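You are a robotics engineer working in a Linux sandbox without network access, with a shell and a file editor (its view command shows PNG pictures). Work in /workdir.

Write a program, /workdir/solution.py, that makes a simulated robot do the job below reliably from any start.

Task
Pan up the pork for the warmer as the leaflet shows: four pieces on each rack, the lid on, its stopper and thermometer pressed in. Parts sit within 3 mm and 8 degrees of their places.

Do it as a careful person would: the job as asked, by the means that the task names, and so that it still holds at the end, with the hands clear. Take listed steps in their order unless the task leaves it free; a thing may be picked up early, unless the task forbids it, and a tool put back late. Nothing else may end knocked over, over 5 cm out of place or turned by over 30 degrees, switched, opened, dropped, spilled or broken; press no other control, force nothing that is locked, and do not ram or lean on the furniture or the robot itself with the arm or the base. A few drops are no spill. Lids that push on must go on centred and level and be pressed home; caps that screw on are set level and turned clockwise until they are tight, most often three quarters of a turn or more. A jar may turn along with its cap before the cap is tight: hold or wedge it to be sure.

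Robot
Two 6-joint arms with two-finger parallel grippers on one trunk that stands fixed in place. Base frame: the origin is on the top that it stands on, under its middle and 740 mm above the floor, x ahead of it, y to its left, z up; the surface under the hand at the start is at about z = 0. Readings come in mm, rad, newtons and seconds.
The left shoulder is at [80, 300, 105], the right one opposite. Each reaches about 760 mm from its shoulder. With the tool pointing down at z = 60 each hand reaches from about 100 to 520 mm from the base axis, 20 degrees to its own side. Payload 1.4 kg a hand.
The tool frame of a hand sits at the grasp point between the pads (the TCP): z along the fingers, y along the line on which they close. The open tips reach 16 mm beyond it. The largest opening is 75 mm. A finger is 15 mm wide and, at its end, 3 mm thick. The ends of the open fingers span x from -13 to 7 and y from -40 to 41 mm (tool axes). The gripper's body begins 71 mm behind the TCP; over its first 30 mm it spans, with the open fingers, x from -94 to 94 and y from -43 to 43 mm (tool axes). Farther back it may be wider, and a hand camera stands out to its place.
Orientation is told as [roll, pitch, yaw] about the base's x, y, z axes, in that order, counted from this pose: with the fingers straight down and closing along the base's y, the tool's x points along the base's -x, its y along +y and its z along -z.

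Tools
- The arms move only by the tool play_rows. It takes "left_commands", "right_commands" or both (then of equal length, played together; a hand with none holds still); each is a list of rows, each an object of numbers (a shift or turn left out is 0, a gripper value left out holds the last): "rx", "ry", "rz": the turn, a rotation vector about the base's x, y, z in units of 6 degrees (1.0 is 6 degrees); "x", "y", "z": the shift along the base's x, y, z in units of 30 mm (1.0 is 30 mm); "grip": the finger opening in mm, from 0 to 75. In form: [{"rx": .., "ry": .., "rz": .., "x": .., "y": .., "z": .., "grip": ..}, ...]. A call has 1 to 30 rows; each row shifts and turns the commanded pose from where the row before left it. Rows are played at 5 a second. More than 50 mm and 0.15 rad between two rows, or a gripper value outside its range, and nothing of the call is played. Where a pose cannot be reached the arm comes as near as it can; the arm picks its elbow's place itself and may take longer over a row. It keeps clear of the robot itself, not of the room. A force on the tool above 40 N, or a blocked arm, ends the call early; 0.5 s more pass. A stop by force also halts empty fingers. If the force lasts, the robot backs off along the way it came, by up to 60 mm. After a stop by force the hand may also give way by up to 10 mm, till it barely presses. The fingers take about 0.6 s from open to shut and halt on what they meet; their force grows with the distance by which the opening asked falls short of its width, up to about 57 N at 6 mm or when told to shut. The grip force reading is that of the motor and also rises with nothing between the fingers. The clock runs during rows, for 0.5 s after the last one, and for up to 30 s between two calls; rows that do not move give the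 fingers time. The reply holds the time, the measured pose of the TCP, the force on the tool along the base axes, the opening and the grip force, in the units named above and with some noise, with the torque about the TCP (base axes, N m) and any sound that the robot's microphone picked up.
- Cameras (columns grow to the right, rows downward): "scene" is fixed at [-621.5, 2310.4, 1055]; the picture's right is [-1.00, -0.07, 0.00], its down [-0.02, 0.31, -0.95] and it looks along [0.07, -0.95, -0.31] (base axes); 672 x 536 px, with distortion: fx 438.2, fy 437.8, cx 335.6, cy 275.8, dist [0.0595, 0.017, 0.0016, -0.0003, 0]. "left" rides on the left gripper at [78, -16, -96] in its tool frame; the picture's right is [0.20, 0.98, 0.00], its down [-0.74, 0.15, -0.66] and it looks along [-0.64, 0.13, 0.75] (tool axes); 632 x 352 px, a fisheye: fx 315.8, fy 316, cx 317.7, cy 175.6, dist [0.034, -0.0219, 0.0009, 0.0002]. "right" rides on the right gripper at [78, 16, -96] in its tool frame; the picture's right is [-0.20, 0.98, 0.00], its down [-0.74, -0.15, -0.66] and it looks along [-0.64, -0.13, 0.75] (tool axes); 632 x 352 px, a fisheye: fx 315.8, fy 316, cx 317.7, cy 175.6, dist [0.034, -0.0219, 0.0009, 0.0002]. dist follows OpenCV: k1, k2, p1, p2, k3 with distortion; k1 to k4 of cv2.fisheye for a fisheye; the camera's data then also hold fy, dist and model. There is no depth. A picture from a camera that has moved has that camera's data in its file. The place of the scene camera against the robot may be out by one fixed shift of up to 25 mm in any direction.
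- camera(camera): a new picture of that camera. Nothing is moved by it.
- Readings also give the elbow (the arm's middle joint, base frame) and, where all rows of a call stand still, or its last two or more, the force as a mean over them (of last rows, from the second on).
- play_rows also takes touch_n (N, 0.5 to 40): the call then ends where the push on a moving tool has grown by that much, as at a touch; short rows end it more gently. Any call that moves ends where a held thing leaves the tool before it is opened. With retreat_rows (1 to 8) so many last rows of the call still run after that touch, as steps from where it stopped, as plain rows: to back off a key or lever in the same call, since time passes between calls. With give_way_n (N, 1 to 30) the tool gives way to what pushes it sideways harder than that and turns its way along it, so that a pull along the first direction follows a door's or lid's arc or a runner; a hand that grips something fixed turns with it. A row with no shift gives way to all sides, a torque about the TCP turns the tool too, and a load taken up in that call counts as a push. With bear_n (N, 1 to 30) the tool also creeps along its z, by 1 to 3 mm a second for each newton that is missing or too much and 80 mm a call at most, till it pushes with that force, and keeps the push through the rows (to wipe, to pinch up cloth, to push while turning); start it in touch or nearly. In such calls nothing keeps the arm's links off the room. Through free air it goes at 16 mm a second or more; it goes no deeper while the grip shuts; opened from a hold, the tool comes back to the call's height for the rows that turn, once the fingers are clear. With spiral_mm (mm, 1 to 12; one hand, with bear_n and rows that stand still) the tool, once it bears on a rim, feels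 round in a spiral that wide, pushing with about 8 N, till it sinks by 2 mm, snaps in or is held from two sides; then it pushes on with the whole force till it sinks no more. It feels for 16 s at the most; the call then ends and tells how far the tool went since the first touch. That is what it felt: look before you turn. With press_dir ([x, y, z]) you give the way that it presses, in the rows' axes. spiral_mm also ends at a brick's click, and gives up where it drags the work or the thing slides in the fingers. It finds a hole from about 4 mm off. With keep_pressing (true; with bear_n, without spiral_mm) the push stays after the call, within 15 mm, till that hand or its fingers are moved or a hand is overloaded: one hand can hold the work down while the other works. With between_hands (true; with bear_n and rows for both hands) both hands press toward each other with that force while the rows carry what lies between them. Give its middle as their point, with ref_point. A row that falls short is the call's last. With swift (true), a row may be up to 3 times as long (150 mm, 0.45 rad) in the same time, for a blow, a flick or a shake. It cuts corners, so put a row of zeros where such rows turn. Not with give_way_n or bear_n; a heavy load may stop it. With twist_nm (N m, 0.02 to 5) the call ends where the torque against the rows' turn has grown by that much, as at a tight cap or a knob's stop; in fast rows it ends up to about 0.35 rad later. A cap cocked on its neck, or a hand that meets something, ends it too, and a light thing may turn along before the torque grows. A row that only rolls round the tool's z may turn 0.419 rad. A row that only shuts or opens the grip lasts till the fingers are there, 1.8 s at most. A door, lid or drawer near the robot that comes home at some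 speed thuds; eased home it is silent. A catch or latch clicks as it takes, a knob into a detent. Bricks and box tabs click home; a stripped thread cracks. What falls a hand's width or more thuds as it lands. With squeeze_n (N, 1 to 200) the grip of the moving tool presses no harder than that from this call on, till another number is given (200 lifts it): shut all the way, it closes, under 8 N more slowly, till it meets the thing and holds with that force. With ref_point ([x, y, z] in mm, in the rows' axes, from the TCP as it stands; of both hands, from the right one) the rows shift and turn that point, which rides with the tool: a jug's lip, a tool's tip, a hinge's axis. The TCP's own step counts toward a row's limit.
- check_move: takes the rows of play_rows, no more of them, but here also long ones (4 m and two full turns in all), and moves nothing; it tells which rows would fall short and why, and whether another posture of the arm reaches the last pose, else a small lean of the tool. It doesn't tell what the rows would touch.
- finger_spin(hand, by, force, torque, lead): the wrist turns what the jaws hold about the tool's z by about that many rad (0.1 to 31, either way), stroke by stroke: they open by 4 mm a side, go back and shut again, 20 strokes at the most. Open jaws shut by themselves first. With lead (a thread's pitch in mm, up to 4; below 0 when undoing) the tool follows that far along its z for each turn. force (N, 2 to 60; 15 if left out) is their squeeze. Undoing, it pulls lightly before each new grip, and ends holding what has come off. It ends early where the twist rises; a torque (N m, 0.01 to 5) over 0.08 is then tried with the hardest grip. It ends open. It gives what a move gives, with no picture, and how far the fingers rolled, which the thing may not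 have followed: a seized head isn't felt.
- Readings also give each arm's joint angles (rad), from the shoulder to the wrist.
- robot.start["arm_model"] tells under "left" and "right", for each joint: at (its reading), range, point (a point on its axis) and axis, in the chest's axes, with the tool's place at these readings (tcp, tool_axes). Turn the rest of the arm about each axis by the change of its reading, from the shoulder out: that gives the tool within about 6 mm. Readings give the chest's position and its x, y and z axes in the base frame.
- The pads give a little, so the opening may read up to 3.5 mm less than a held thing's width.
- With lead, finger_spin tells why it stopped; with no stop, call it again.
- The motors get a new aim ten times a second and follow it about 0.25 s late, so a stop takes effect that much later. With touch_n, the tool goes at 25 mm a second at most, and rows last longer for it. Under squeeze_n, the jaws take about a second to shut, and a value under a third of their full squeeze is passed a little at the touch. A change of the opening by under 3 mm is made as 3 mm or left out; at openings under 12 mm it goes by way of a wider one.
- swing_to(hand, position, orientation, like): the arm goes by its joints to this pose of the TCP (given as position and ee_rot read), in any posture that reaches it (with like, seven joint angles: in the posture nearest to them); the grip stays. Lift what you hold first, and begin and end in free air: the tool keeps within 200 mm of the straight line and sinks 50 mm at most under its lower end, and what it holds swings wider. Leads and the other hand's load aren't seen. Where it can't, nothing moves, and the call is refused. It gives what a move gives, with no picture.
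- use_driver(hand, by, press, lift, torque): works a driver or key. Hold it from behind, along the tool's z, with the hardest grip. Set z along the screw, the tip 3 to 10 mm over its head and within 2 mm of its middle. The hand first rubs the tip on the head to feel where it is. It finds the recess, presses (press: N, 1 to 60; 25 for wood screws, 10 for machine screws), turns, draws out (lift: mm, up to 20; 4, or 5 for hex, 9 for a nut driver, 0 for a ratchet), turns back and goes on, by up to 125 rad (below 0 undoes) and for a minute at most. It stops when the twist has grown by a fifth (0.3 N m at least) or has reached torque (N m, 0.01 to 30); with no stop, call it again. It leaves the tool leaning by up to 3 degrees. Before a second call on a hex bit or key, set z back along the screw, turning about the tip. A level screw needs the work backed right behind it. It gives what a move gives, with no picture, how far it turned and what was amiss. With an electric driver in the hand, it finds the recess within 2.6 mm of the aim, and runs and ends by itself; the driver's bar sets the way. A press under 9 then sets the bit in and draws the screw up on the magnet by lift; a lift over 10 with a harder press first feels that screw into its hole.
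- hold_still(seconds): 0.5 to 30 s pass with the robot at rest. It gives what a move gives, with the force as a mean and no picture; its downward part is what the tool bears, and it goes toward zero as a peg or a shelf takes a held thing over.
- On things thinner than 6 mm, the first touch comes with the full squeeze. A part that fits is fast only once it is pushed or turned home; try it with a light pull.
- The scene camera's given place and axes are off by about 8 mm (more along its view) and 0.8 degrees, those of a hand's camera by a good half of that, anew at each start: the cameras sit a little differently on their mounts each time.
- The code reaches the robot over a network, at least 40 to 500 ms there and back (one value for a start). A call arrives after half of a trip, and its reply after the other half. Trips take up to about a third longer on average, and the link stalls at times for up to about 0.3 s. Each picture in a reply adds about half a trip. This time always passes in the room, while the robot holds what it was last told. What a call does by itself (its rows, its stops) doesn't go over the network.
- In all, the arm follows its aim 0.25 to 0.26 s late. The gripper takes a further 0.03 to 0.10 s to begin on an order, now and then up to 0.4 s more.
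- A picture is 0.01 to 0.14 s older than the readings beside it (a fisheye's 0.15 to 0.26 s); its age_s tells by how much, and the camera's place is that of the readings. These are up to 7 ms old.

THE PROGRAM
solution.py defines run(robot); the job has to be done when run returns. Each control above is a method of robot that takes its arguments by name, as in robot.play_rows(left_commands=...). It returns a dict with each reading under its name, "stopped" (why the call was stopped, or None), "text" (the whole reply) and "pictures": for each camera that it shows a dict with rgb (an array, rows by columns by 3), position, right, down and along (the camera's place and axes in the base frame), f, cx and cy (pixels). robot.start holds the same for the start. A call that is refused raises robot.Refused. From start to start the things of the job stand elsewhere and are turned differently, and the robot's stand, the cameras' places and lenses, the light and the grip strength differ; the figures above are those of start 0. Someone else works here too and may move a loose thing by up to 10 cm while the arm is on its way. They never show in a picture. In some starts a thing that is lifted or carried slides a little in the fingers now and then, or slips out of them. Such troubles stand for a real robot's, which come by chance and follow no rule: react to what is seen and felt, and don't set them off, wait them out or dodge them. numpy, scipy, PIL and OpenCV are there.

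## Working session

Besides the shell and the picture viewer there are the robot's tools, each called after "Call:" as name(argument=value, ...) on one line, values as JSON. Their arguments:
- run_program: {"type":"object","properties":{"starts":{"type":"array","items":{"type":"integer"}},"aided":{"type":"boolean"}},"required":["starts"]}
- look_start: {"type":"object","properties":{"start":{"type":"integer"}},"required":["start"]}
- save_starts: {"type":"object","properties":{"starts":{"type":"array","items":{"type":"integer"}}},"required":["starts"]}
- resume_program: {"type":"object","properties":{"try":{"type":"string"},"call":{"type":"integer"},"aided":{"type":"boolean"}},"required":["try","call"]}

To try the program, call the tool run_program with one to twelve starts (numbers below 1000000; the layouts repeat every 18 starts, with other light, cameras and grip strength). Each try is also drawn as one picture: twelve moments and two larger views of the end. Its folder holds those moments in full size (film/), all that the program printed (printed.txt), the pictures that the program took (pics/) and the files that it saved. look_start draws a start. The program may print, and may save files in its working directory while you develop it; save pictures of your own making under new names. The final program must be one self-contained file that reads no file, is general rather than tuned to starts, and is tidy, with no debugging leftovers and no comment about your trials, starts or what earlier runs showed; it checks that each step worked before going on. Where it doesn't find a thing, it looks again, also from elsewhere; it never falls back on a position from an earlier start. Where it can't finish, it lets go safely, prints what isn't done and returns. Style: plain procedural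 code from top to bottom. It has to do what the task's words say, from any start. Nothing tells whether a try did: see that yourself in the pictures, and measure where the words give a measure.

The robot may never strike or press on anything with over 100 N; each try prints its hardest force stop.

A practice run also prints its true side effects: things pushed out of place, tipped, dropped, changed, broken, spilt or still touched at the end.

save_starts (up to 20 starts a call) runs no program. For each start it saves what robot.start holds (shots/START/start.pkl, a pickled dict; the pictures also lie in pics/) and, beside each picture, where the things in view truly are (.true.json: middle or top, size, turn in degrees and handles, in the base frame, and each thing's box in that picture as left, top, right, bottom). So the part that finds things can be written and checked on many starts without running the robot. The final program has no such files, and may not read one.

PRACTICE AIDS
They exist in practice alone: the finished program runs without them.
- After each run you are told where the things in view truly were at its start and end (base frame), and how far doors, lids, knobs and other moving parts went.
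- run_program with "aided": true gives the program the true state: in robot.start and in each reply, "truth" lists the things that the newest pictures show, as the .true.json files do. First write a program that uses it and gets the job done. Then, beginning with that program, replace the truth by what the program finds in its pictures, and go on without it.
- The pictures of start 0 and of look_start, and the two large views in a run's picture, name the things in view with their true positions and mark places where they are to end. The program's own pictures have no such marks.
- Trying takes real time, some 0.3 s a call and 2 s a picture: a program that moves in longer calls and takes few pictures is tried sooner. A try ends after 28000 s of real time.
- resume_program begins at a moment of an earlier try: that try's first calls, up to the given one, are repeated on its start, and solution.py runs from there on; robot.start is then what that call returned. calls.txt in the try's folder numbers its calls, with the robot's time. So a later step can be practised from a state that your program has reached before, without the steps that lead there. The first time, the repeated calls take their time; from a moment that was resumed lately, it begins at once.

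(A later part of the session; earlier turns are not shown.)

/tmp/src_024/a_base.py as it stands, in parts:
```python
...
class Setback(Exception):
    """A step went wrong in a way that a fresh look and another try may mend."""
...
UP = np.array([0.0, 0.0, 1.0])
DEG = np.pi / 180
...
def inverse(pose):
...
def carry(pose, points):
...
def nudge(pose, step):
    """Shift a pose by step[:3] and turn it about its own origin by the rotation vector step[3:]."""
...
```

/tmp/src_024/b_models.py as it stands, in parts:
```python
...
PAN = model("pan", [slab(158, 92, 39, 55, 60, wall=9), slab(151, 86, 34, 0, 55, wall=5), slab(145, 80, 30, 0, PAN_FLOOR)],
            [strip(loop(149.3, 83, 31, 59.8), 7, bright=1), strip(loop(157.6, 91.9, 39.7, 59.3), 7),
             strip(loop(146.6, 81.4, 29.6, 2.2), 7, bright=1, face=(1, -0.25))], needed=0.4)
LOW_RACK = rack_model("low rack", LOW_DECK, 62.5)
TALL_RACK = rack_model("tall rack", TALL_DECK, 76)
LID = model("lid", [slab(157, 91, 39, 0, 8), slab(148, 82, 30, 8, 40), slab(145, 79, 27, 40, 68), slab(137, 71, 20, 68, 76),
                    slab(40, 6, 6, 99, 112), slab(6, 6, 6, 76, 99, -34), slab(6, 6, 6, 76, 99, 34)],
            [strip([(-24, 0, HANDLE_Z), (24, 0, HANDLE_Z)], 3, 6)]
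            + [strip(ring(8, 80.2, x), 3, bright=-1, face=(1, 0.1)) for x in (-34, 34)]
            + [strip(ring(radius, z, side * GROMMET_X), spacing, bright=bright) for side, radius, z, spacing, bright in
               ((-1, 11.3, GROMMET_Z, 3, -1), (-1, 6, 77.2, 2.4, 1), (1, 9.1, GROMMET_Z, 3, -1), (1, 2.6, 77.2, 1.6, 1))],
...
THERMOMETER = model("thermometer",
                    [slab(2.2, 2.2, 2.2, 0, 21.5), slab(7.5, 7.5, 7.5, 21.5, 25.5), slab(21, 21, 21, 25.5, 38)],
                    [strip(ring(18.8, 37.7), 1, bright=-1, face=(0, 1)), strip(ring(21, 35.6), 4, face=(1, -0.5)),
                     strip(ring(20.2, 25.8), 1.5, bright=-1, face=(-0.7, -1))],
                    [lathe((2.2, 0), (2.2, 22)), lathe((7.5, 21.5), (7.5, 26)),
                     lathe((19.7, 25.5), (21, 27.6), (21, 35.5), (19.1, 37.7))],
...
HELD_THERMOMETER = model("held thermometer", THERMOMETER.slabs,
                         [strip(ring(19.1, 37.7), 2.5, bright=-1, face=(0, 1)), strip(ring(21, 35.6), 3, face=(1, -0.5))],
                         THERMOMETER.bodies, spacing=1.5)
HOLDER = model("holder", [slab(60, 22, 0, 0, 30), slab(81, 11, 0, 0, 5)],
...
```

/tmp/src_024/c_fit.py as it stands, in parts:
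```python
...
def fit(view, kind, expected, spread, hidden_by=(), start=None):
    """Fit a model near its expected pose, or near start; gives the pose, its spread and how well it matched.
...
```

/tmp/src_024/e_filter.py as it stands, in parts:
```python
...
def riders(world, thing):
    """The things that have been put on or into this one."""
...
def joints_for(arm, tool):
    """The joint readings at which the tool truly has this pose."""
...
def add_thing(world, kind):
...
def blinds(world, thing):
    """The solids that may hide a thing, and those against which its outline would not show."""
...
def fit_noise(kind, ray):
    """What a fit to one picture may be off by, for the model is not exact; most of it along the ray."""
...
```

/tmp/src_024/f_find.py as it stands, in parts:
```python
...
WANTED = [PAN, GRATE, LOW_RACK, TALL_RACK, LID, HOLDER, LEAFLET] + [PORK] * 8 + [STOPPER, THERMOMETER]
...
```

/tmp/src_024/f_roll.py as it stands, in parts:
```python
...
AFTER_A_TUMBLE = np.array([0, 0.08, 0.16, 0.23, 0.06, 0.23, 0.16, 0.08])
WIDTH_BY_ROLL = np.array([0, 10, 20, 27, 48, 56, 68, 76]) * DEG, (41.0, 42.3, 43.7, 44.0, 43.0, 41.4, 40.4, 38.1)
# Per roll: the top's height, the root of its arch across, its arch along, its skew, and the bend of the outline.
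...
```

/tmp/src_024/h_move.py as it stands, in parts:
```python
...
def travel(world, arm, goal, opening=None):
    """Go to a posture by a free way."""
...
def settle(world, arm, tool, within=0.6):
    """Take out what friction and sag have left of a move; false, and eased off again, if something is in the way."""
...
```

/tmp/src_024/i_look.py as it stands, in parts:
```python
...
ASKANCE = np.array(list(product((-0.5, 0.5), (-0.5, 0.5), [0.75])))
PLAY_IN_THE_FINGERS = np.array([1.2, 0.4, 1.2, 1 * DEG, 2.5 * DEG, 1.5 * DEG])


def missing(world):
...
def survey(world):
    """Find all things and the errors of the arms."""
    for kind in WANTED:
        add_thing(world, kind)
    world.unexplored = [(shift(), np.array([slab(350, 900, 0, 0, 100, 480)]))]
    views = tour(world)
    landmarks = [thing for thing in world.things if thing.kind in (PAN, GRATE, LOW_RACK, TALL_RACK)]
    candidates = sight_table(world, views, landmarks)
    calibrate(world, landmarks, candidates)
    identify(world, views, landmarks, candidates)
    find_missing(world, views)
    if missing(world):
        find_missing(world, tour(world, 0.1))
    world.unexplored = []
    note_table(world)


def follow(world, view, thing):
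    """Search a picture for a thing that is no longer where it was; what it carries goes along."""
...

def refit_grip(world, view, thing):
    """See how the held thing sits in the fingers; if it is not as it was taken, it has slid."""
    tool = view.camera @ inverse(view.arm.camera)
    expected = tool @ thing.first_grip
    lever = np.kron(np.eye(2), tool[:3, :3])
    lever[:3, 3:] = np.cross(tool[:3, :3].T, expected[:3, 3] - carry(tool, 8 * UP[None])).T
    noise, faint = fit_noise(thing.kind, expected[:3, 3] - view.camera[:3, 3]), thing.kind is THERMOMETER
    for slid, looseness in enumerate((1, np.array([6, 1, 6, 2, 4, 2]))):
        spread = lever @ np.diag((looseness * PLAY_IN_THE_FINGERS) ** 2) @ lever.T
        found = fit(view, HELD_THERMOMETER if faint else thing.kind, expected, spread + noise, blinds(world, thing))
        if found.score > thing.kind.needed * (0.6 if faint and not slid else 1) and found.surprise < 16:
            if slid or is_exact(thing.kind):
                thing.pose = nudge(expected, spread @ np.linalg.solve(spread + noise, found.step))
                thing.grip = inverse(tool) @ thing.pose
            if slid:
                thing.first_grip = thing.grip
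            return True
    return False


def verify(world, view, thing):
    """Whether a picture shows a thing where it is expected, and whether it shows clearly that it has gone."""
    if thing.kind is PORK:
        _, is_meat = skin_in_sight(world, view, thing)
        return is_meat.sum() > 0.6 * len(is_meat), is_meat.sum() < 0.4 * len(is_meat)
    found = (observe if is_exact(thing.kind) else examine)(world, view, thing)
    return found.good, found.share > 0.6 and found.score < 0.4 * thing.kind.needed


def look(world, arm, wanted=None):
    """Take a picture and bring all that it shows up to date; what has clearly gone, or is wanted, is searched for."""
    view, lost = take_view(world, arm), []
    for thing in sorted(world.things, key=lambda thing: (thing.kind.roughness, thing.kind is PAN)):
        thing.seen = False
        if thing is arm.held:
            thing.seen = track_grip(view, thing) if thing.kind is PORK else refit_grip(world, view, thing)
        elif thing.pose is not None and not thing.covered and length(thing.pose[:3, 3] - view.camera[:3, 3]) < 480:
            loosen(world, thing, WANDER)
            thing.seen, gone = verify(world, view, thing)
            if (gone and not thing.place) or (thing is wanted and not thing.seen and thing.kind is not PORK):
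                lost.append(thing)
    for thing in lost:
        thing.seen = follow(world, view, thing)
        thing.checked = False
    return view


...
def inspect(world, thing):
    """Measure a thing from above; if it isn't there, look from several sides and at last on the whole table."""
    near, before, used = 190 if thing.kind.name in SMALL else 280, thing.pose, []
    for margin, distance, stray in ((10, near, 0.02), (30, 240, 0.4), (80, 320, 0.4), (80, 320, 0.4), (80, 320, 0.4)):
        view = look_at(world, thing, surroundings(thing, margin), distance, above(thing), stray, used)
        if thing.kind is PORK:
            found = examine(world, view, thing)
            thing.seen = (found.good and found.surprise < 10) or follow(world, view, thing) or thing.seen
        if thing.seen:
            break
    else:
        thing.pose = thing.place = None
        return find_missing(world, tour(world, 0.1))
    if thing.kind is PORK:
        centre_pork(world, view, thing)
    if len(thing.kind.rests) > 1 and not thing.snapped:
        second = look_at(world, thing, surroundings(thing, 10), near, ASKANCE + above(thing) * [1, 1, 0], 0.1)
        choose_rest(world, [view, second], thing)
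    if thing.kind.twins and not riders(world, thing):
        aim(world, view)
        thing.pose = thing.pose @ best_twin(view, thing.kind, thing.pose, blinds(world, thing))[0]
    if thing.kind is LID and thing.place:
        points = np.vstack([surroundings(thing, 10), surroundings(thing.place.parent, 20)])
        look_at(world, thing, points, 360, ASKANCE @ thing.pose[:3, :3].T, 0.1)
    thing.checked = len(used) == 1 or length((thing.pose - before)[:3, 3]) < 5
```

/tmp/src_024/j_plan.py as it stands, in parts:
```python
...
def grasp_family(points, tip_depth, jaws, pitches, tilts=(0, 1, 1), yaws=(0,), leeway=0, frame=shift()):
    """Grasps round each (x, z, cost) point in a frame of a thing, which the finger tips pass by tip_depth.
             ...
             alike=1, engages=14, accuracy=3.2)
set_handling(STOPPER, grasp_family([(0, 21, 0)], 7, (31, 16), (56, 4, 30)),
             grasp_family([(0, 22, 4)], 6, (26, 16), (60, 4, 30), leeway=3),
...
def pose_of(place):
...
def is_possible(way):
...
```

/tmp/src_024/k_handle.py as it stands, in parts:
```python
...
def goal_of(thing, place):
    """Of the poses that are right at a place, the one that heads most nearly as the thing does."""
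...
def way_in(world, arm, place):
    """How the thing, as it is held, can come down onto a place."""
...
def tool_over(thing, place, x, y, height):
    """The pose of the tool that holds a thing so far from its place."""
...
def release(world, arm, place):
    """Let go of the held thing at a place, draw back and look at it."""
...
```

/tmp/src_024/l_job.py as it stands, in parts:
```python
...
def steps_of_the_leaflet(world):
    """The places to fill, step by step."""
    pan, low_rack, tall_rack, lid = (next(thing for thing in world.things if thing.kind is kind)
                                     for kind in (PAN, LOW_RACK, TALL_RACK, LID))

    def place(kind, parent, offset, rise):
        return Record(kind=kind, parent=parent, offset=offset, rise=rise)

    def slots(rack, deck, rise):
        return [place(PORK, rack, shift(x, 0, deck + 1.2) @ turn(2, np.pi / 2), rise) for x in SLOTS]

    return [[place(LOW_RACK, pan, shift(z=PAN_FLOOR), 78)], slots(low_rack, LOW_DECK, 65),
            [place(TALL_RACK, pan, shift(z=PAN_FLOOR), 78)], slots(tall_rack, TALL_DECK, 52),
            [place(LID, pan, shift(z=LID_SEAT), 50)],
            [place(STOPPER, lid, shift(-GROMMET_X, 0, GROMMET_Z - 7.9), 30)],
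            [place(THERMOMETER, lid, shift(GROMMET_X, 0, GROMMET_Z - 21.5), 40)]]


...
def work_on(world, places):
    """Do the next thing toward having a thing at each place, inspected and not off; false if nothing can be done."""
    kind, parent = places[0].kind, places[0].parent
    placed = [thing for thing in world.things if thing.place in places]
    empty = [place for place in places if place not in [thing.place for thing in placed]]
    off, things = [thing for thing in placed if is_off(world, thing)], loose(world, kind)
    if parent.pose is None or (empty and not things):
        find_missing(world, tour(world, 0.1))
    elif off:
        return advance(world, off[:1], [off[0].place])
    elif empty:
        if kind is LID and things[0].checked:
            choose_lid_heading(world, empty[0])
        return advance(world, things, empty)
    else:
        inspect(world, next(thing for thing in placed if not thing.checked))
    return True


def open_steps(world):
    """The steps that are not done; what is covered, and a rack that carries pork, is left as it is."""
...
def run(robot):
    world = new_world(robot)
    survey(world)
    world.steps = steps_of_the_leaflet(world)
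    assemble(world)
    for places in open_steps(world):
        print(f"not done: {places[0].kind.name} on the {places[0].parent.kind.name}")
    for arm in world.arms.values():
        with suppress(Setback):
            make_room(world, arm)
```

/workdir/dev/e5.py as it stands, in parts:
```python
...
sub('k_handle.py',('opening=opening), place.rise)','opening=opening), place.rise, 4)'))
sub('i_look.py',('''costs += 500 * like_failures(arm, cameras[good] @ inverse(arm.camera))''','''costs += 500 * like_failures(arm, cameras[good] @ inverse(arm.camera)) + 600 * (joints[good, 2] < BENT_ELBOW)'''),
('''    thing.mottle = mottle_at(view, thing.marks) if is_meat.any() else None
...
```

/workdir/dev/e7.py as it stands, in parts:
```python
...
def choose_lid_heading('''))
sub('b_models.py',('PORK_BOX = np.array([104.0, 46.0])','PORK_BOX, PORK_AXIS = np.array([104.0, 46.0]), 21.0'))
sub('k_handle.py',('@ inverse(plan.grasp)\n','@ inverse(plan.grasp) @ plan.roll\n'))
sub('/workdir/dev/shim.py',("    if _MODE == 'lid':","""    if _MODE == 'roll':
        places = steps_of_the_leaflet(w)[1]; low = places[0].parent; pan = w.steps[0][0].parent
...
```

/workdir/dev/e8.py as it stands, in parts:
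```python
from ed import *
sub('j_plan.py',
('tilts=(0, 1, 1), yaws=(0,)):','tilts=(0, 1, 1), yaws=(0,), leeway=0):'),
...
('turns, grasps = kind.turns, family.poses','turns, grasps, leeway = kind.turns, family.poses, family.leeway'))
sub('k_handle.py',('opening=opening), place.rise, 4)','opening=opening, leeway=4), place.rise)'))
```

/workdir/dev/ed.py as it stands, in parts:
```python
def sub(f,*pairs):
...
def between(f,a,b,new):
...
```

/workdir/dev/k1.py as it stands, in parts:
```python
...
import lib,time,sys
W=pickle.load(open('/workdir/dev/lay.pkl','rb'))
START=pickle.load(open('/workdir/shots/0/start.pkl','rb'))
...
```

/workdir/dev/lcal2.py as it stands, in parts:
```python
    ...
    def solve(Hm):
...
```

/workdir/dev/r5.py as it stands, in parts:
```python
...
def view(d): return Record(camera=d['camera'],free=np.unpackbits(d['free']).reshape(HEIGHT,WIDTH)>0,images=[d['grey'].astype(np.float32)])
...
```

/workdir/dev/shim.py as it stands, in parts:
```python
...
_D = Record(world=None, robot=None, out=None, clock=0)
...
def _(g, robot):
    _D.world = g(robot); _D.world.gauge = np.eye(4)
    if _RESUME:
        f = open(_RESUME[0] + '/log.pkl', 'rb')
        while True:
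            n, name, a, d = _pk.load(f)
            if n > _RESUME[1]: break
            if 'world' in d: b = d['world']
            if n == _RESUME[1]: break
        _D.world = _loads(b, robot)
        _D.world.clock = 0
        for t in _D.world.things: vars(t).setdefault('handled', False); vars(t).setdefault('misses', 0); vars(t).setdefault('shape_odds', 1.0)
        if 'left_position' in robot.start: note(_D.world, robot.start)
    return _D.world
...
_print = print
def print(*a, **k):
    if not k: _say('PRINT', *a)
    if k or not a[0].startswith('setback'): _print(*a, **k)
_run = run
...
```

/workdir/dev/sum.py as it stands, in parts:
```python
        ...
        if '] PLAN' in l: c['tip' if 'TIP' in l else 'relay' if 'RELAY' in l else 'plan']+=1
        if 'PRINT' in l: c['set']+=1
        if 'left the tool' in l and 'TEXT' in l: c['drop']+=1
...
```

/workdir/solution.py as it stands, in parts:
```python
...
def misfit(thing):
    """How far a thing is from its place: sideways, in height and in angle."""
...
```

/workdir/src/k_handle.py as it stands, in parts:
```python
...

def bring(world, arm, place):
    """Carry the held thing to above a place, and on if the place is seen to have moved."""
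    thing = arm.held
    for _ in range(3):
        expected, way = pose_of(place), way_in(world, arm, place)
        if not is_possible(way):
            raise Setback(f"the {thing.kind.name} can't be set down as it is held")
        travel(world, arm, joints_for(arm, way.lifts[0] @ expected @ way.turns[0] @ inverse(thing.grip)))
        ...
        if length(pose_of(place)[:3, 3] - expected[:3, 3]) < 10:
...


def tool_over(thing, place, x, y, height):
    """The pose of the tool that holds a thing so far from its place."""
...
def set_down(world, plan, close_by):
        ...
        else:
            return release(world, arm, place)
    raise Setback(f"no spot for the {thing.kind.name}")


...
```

```bash
cd /workdir; cat > /tmp/e1.py <<'EOF'
import sys; sys.path.insert(0,'/workdir/dev')
from ed import *
sub('f_roll.py',
('WIDTH_BY_ROLL = np.array([0, 10, 20, 27, 48, 56, 68, 76]) * DEG, (41.0, 42.3, 43.7, 44.0, 43.0, 41.4, 40.4, 38.1)',
 'WIDTH_BY_ROLL = np.array([0, 10, 20, 56, 66, 74, 80, 88]) * DEG, (41.1, 42.4, 43.8, 44.3, 43.6, 41.0, 39.7, 37.6)'))
sub('j_plan.py',('grasp_family([(0, 21, 0)], 7, (31, 16), (56, 4, 30))','grasp_family([(0, 22, 0)], 7, (31, 16), (56, 4, 30))'))
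between('i_look.py','def refit_grip(','def verify(','''def refit_grip(world, view, thing):
    """See how the held thing sits in the fingers; it has slid if another seat is clearly shown."""
    tool = view.camera @ inverse(view.arm.camera)
    expected, kind = tool @ thing.first_grip, HELD_THERMOMETER if thing.kind is THERMOMETER else thing.kind
    lever = np.kron(np.eye(2), tool[:3, :3])
    lever[:3, 3:] = np.cross(tool[:3, :3].T, expected[:3, 3] - carry(tool, 8 * UP[None])).T
    noise = fit_noise(kind, expected[:3, 3] - view.camera[:3, 3])
    spread, wide = (lever @ np.diag(sizes ** 2) @ lever.T for sizes in (PLAY_IN_THE_FINGERS, SLIDE_IN_THE_FINGERS))
    found = as_taken = fit(view, kind, expected, spread + noise, blinds(world, thing))
    slid = found.score < kind.needed or found.surprise > 16
    if slid:
        spread, rival = wide, found.score + 0.15 * (found.surprise < 16)
        found = max((fit(view, kind, expected, wide + noise, blinds(world, thing), start) for start in (None, as_taken.pose)),
                    key=lambda found: found.score)
        if found.score < max(thing.kind.needed, rival - 0.1) or found.surprise > 16:
            return False
    thing.pose = nudge(expected, spread @ np.linalg.solve(spread + noise, found.step))
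    thing.grip = inverse(tool) @ thing.pose
    if slid:
        thing.first_grip = thing.grip
    return True


''')
sub('i_look.py',
('''PLAY_IN_THE_FINGERS = np.array([1.2, 0.4, 1.2, 1 * DEG, 2.5 * DEG, 1.5 * DEG])
''','''PLAY_IN_THE_FINGERS = np.array([1.2, 0.4, 1.2, 1 * DEG, 2.5 * DEG, 1.5 * DEG])
SLIDE_IN_THE_FINGERS = np.array([7.0, 0.4, 7.0, 2 * DEG, 10 * DEG, 3 * DEG])
'''),
('found = as_taken = fit(','found = fit('),
('''        spread, rival = wide, found.score + 0.15 * (found.surprise < 16)
        found = max((fit(view, kind, expected, wide + noise, blinds(world, thing), start) for start in (None, as_taken.pose)),
                    key=lambda found: found.score)
        if found.score < max(thing.kind.needed, rival - 0.1) or found.surprise > 16:
''','''        needed, spread = max(thing.kind.needed, found.score + 0.15 if found.surprise < 16 else 0), wide
        found = max((fit(view, kind, expected, spread + noise, blinds(world, thing), start) for start in (None, found.pose)),
                    key=lambda other: other.score)
        if found.score < needed or found.surprise > 16:
'''),
('''    """Take a picture and bring all that it shows up to date; what has clearly gone, or is wanted, is searched for."""
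''','''    """Take a picture and bring all that it shows up to date.

    What has clearly gone, or is wanted and not seen, is searched for, unless a load is in the way of the camera.
    """
'''),
('thing.seen = follow(world, view, thing)\n        thing.checked = False','thing.seen = not arm.held and follow(world, view, thing)\n        thing.checked = False'))
sub('b_models.py',('THERMOMETER.bodies, spacing=1.5)','THERMOMETER.bodies, spacing=1.5, needed=0.21)'))
between('k_handle.py','def bring(','def tool_over(','''def pan_in_doubt(world):
    """Whether the open pan has to be looked at again before anything more goes into it."""
    return not world.pan.checked and not any(thing.kind is LID for thing in riders(world, world.pan))


def bring(world, arm, place):
    """Carry the held thing to above a place."""
    thing, way = arm.held, way_in(world, arm, place)
    if not is_possible(way):
        raise Setback(f"the {thing.kind.name} can't be set down as it is held")
    travel(world, arm, joints_for(arm, way.lifts[0] @ pose_of(place) @ way.turns[0] @ inverse(thing.grip)))
    look(world, arm)
    if place.parent and pan_in_doubt(world):
        raise Setback("the pan is not where it was")
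    settle(world, arm, way.lifts[0] @ goal_of(thing, place) @ inverse(thing.grip), 2.5)


''')
sub('k_handle.py',('''        else:
            return release(world, arm, place)
''','''        else:
            world.pan.checked &= place is plan.place
            return release(world, arm, place)
'''))
sub('l_job.py',('''    pan, low_rack, tall_rack, lid = (next(thing for thing in world.things if thing.kind is kind)
                                     for kind in (PAN, LOW_RACK, TALL_RACK, LID))
''','''    pan, low_rack, tall_rack, lid = (next(thing for thing in world.things if thing.kind is kind)
                                     for kind in (PAN, LOW_RACK, TALL_RACK, LID))
'''),
('''    elif off:
''','''    elif pan_in_doubt(world):
        inspect(world, world.pan)
    elif off:
'''))
sub('i_look.py',('''        add_thing(world, kind)
''','''        add_thing(world, kind)
    world.pan = world.things[WANTED.index(PAN)]
'''))
sub('/workdir/dev/shim.py',("        if 'left_position' in robot.start","        _D.world.pan = _D.world.things[0]\n        if 'left_position' in robot.start"))
EOF
python3 /tmp/e1.py; sed -n '/^def refit_grip/,/^def verify/p' src/i_look.py; OMP_NUM_THREADS=1 python3 dev/h9.py 021 024 2>&1 | cut -c1-200
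```

```text
def refit_grip(world, view, thing):
    """See how the held thing sits in the fingers; it has slid if another seat is clearly shown."""
    tool = view.camera @ inverse(view.arm.camera)
    expected, kind = tool @ thing.first_grip, HELD_THERMOMETER if thing.kind is THERMOMETER else thing.kind
    lever = np.kron(np.eye(2), tool[:3, :3])
    lever[:3, 3:] = np.cross(tool[:3, :3].T, expected[:3, 3] - carry(tool, 8 * UP[None])).T
    noise = fit_noise(kind, expected[:3, 3] - view.camera[:3, 3])
    spread, wide = (lever @ np.diag(sizes ** 2) @ lever.T for sizes in (PLAY_IN_THE_FINGERS, SLIDE_IN_THE_FINGERS))
    found = fit(view, kind, expected, spread + noise, blinds(world, thing))
    slid = found.score < kind.needed or found.surprise > 16
    if slid:
        needed, spread = max(thing.kind.needed, found.score + 0.15 if found.surprise < 16 else 0), wide
        found = max((fit(view, kind, expected, spread + noise, blinds(world, thing), start) for start in (None, found.pose)),
                    key=lambda other: other.score)
        if found.score < needed or found.surprise > 16:
            return False
    thing.pose = nudge(expected, spread @ np.linalg.solve(spread + noise, found.step))
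    thing.grip = inverse(tool) @ thing.pose
    if slid:
        thing.first_grip = thing.grip
    return True


def verify(world, view, thing):
start54 435 tall rack True [-1.3  0.4  8.2] [-0.2 -2.1  0.1] err [-3.1 -1.1 -0.4] yaw -0.1 tilt 2/1 | 0.59/33/0.8 0.60/1/0.8 0.60/1/0.8
start54 968 lid False [0. 0. 0.] [0. 0. 0.] err [-4.5  0.9  3.4] yaw 0.7 tilt 1/1 | 0.55/18/0.3 0.23/2/0.3 0.62/3/0.3
start54 971 lid False [0. 0. 0.] [0. 0. 0.] err [-4.5  1.4  3.8] yaw 0.8 tilt 0/1 | 0.51/19/0.3 0.24/2/0.3 0.64/3/0.3
start56 644 stopper True [-3.5 -0.4 -1.1] [ 0.4 -1.5 -0.5] err [ 3.6 -1.6  0.5] yaw 0.0 tilt 1/1 | 0.68/9/0.5
start57 439 tall rack False [0. 0. 0.] [0. 0. 0.] err [-0.7 -0.1 -0.9] yaw 0.2 tilt 1/1 | 0.42/1/1.0 0.40/0/1.0 0.42/4/1.0
start57 442 tall rack False [0. 0. 0.] [0. 0. 0.] err [-1.1 -0.5 -0.6] yaw 0.4 tilt 0/0 | 0.43/4/1.0 0.41/0/1.0 0.43/5/1.0
start57 880 thermometer True [-0.8 -2.9 -3.2] [ 6.5 -5.  -0.1] err [ 1.1 -0.5 -1.2] yaw -0.0 tilt 61/64 | 0.33/37/0.6 0.37/15/0.6 0.67/29/0.5
start57 884 thermometer True [ 0.3 -0.7 -0.5] [3.1 2.3 2. ] err [ 2.1  0.  -1.6] yaw -0.0 tilt 56/59 | 0.66/17/0.5 0.66/12/0.5 0.68/12/0.5
start57 939 thermometer True [ 1.3 -0.1  8.7] [-0.1  7.5  0.7] err [-0.   2.6  0.2] yaw -0.0 tilt 7/6 | 0.49/17/0.7 0.51/2/0.7 0.55/2/0.7
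start65 57 low rack True [-0.9 -0.4  5.5] [-0.1 -0.5 -0.2] err [ 1.1  2.5 -0. ] yaw 0.3 tilt 1/1 | 0.73/21/0.8 0.70/2/0.8 0.72/2/0.8
start65 704 lid False [0. 0. 0.] [0. 0. 0.] err [-2.  -1.1  4.1] yaw 0.9 tilt 1/1 | 0.43/20/0.3 0.18/15/0.3 0.51/4/0.3
start65 707 lid False [0. 0. 0.] [0. 0. 0.] err [-2.3 -1.9  3.3] yaw 0.8 tilt 0/2 | 0.45/21/0.3 0.27/3/0.3 0.49/3/0.3
start66 336 tall rack False [0. 0. 0.] [0. 0. 0.] err [-2.9  0.7  0. ] yaw -0.7 tilt 0/1 | 0.45/0/0.9 0.44/0/0.9 0.44/0/0.9
start66 339 tall rack False [0. 0. 0.] [0. 0. 0.] err [-2.2  0.1 -0.1] yaw -0.6 tilt 0/0 | 0.42/0/0.9 0.42/0/0.9 0.42/0/0.9
start69 610 lid True [-1.9 -2.5 -2.9] [ 1.7 -1.3 -0.5] err [-1.   3.2 -1.1] yaw 0.1 tilt 3/3 | 0.71/5/0.3
start70 820 thermometer True [ 1.1 -1.5 -0. ] [ 1.2  4.6 -1.8] err [ 1.   0.4 -2.1] yaw -0.0 tilt 6/4 | 0.25/16/0.8
start70 823 thermometer False [0. 0. 0.] [0. 0. 0.] err [ 0.8 -0.8 -1.8] yaw -0.0 tilt 1/1 | 0.28/17/0.8 0.15/5/0.8 0.31/3/0.8
start71 663 stopper True [0.9 0.1 5. ] [ 0.2 12.2  1.6] err [-0.4 -4.6 -4.8] yaw 0.0 tilt 12/1 | 0.45/1/0.3
start79 919 lid False [0. 0. 0.] [0. 0. 0.] err [-4.1 -0.5 -0.3] yaw -0.3 tilt 1/0 | 0.37/5/0.3 0.35/3/0.3 0.35/3/0.3
start81 56 low rack True [-2.4 -0.   3.6] [-0.  -1.3 -0.1] err [0.6 1.2 0.6] yaw 0.1 tilt 2/1 | 0.73/14/0.9
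start81 1058 lid False [0. 0. 0.] [0. 0. 0.] err [ 0.9 -0.9 -1. ] yaw 0.3 tilt 1/0 | 0.34/0/0.3 0.34/0/0.3 0.35/0/0.3
start81 1061 lid False [0. 0. 0.] [0. 0. 0.] err [-0.5  0.3 -0.2] yaw -0.5 tilt 0/1 | 0.39/0/0.3 0.39/0/0.3 0.38/0/0.3
```

```bash
cd /workdir; cat > /tmp/e1.py <<'EOF'
import sys; sys.path.insert(0,'/workdir/dev')
from ed import *
sub('i_look.py',
('''        if thing.seen:
            break
    else:
        thing.pose = thing.place = None
''','''        if thing.seen:
            break
    if not thing.seen and not riders(world, thing):
        thing.pose = thing.place = None
'''))
sub('l_job.py',('''    for places in open_steps(world):
        print(f"not done: {places[0].kind.name} on the {places[0].parent.kind.name}")
''','''    for thing in riders(world, world.pan):
        sideways, _, angle = misfit(thing)
        print(f"{thing.kind.name} on the {thing.place.parent.kind.name}: off by {sideways:.1f} mm and {angle / DEG:.0f} degrees")
    for places in open_steps(world):
        print(f"not done: {places[0].kind.name} on the {places[0].parent.kind.name}")
'''))
sub('/workdir/dev/shim.py',("if k or not a[0].startswith('setback'): _print(*a, **k)","if k or a[0].startswith('not done'): _print(*a, **k)"))
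sub('/workdir/dev/sum.py',("if 'PRINT' in l: c['set']+=1","if 'PRINT setback' in l: c['set']+=1"))
EOF
python3 /tmp/e1.py; dev/mk.sh final; python3 -m pyflakes solution.py 2>&1 | head; awk 'length>130{print FILENAME": "FNR": "length}' src/*.py | wc -l;  awk 'length>120' src/*.py | wc -l; awk '{if(length>m)m=length}END{print m}' src/*.py; grep -n " $" src/*.py | head; python3 - <<'EOF'
import ast,re,collections
s=open('/workdir/solution.py').read();t=ast.parse(s)
names=collections.Counter(n.id for n in ast.walk(t) if isinstance(n,ast.Name) and isinstance(n.ctx,ast.Load))
for n in t.body:
    ds=[n.name] if isinstance(n,(ast.FunctionDef,ast.ClassDef)) else [x.id for tg in getattr(n,'targets',[]) for x in ast.walk(tg) if isinstance(x,ast.Name)] if isinstance(n,ast.Assign) else [a.asname or a.name for a in n.names] if isinstance(n,(ast.Import,ast.ImportFrom)) else []
    for d in ds:
        if not names[d]: print('unused',d)
for f in ast.walk(t):
    if isinstance(f,ast.FunctionDef):
        used={n.id for n in ast.walk(f) if isinstance(n,ast.Name) and isinstance(n.ctx,ast.Load)}
        for a in [a.arg for a in f.args.args]+[n.id for n in ast.walk(f) if isinstance(n,ast.Name) and isinstance(n.ctx,ast.Store)]:
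            if a not in used and a!='_': print('unused local',f.name,a)
attrs=collections.Counter(n.attr for n in ast.walk(t) if isinstance(n,ast.Attribute) and isinstance(n.ctx,ast.Load))
for n in ast.walk(t):
    if isinstance(n,ast.Call) and getattr(n.func,'id','') in('Record','dict','model'):
        for k in n.keywords:
            if k.arg and not attrs[k.arg]: print('unused field',k.arg)
    if isinstance(n,ast.Attribute) and isinstance(n.ctx,ast.Store) and not attrs[n.attr]: print('unused attr',n.attr)
EOF
```

```text
python3.13: No module named pyflakes
7
45
146
src/b_models.py:126:            + [strip(ring(10, GROMMET_Z, x), 3, bright=-1) for x in (-GROMMET_X, GROMMET_X)], 
unused run
unused local search score
unused local search score
unused field toppled
unused field toppled
unused field found
```

```bash
cd /workdir; ls; ls src dev; wc -l src/*.py; cat dev/mk.sh; awk 'length>120 {print FILENAME": "FNR": "length}' src/*.py
```

```text
dev
pics
runs
shots
solution.py
src
start0
v
dev:
a1.py
a2.py
a3.py
a4.py
a5.py
a6.py
a7.py
a8.py
a9.py
acc.py
b1.py
b2.py
b3.py
b4.py
ba.pkl
ba.py
c1.py
cal_start11.pkl
cal_start4.pkl
cam.py
cv1.py
d1.py
d10.py
d11.py
d12.py
d13.py
d2.py
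d3.py
d4.py
d5.py
d6.py
d7.py
d8.py
d9.py
data.py
e1.py
e2.py
e3.py
e4.py
e5.py
e6.py
e7.py
e8.py
ed.py
f.sh
f1.py
f2.py
f3.py
f4.py
fol.py
fr1.py
fr2.py
fr3.py
fr4.py
g1.py
g2.py
g3.py
g4.py
g5.py
geo.py
h.py
h2.py
h9.py
items.py
k1.py
k10.py
k2.py
k3.py
k4.py
k5.py
k6.py
k7.py
k8.py
k9.py
kin.py
lay.pkl
lay.py
layouts.py
lcal.pkl
lcal.py
lcal2.pkl
lcal2.py
leaf.py
lfit.py
lfit2.py
lib.py
lid3.py
logs.py
m.py
m1.py
m2.py
m3.py
m4.py
m5.py
m6.py
m7.py
m8.py
m9.py
mk.sh
mont.py
mount.py
moves.py
mt2.py
n1.py
n2.py
n3.py
n4.py
n5.py
o1.py
p1.py
p2.py
p3.py
p4.py
p5.py
pinch.npy
pinch.py
q1.py
q2.py
q3.py
q4.py
q5.py
q6.py
q7.py
q8.py
r.py
r1.py
r2.py
r3.py
r4.py
r5.py
r6.py
s1.py
s2.py
s3.py
s4.py
s5.py
s6.py
s7.py
s8.py
sc1.py
sc2.py
sets.pkl
sets.py
shim.py
snap.py
sum.py
sv.py
sv2.py
sv3.py
sv4.py
t.py
t1.py
t10.py
t2.py
t3.py
t4.py
t5.py
t6.py
t7.py
t8.py
t9.py
th.pkl
th1.py
th2.py
tips.py
tr.py
tr1.py
u1.py
u2.py
u3.py
u4.py
u5.py
u6.py
u7.py
u8.py
u9.py
v.py
views.pkl
w1.py
w2.py
w3.py
w4.py
w5.py
w6.py
w7.py
w8.py
ws.py
xlib.py
z.py

src:
a_base.py
b_models.py
c_fit.py
d_search.py
e_filter.py
f_find.py
f_roll.py
g_space.py
h_move.py
i_look.py
j_plan.py
k_handle.py
l_job.py
   183 src/a_base.py
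   154 src/b_models.py
   170 src/c_fit.py
    72 src/d_search.py
   288 src/e_filter.py
   169 src/f_find.py
    87 src/f_roll.py
   122 src/g_space.py
   143 src/h_move.py
   270 src/i_look.py
   255 src/j_plan.py
   233 src/k_handle.py
   107 src/l_job.py
  2253 total
#!/bin/bash
# [MODE=x] mk.sh [run call] : development build;  mk.sh final : clean build
cd /workdir
cat src/[a-y]_*.py > solution.py
[ "$1" = final ] && exit
cat dev/shim.py >> solution.py
[ -n "$1" ] && sed -i "s|^_RESUME = None|_RESUME = ('/workdir/runs/$1', $2)|" solution.py
[ -n "$CAP" ] && sed -i "s|^_CAP = .*|_CAP = $CAP|" solution.py
[ -n "$MODE" ] && sed -i "s|^_MODE = None|_MODE = '$MODE'|" solution.py
python3 -c "import solution"
src/b_models.py: 21: 121
src/b_models.py: 112: 122
src/b_models.py: 117: 124
src/b_models.py: 122: 122
src/b_models.py: 124: 135
src/b_models.py: 125: 146
src/b_models.py: 136: 125
src/b_models.py: 146: 122
src/c_fit.py: 30: 124
src/c_fit.py: 164: 121
src/d_search.py: 62: 122
src/e_filter.py: 50: 127
src/e_filter.py: 81: 121
src/e_filter.py: 207: 121
src/e_filter.py: 279: 125
src/e_filter.py: 281: 136
src/e_filter.py: 282: 122
src/f_find.py: 13: 131
src/f_find.py: 25: 123
src/f_find.py: 134: 121
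src/f_roll.py: 48: 122
src/f_roll.py: 60: 121
src/g_space.py: 7: 140
src/g_space.py: 17: 121
src/g_space.py: 73: 128
src/g_space.py: 101: 125
src/h_move.py: 71: 123
src/h_move.py: 113: 122
src/i_look.py: 20: 123
src/i_look.py: 69: 122
src/i_look.py: 136: 125
src/j_plan.py: 90: 123
src/j_plan.py: 106: 131
src/j_plan.py: 122: 126
src/j_plan.py: 131: 125
src/j_plan.py: 162: 126
src/j_plan.py: 179: 121
src/j_plan.py: 189: 121
src/j_plan.py: 190: 130
src/j_plan.py: 192: 127
src/j_plan.py: 232: 131
src/k_handle.py: 56: 121
src/k_handle.py: 202: 121
src/l_job.py: 77: 123
src/l_job.py: 100: 129
```

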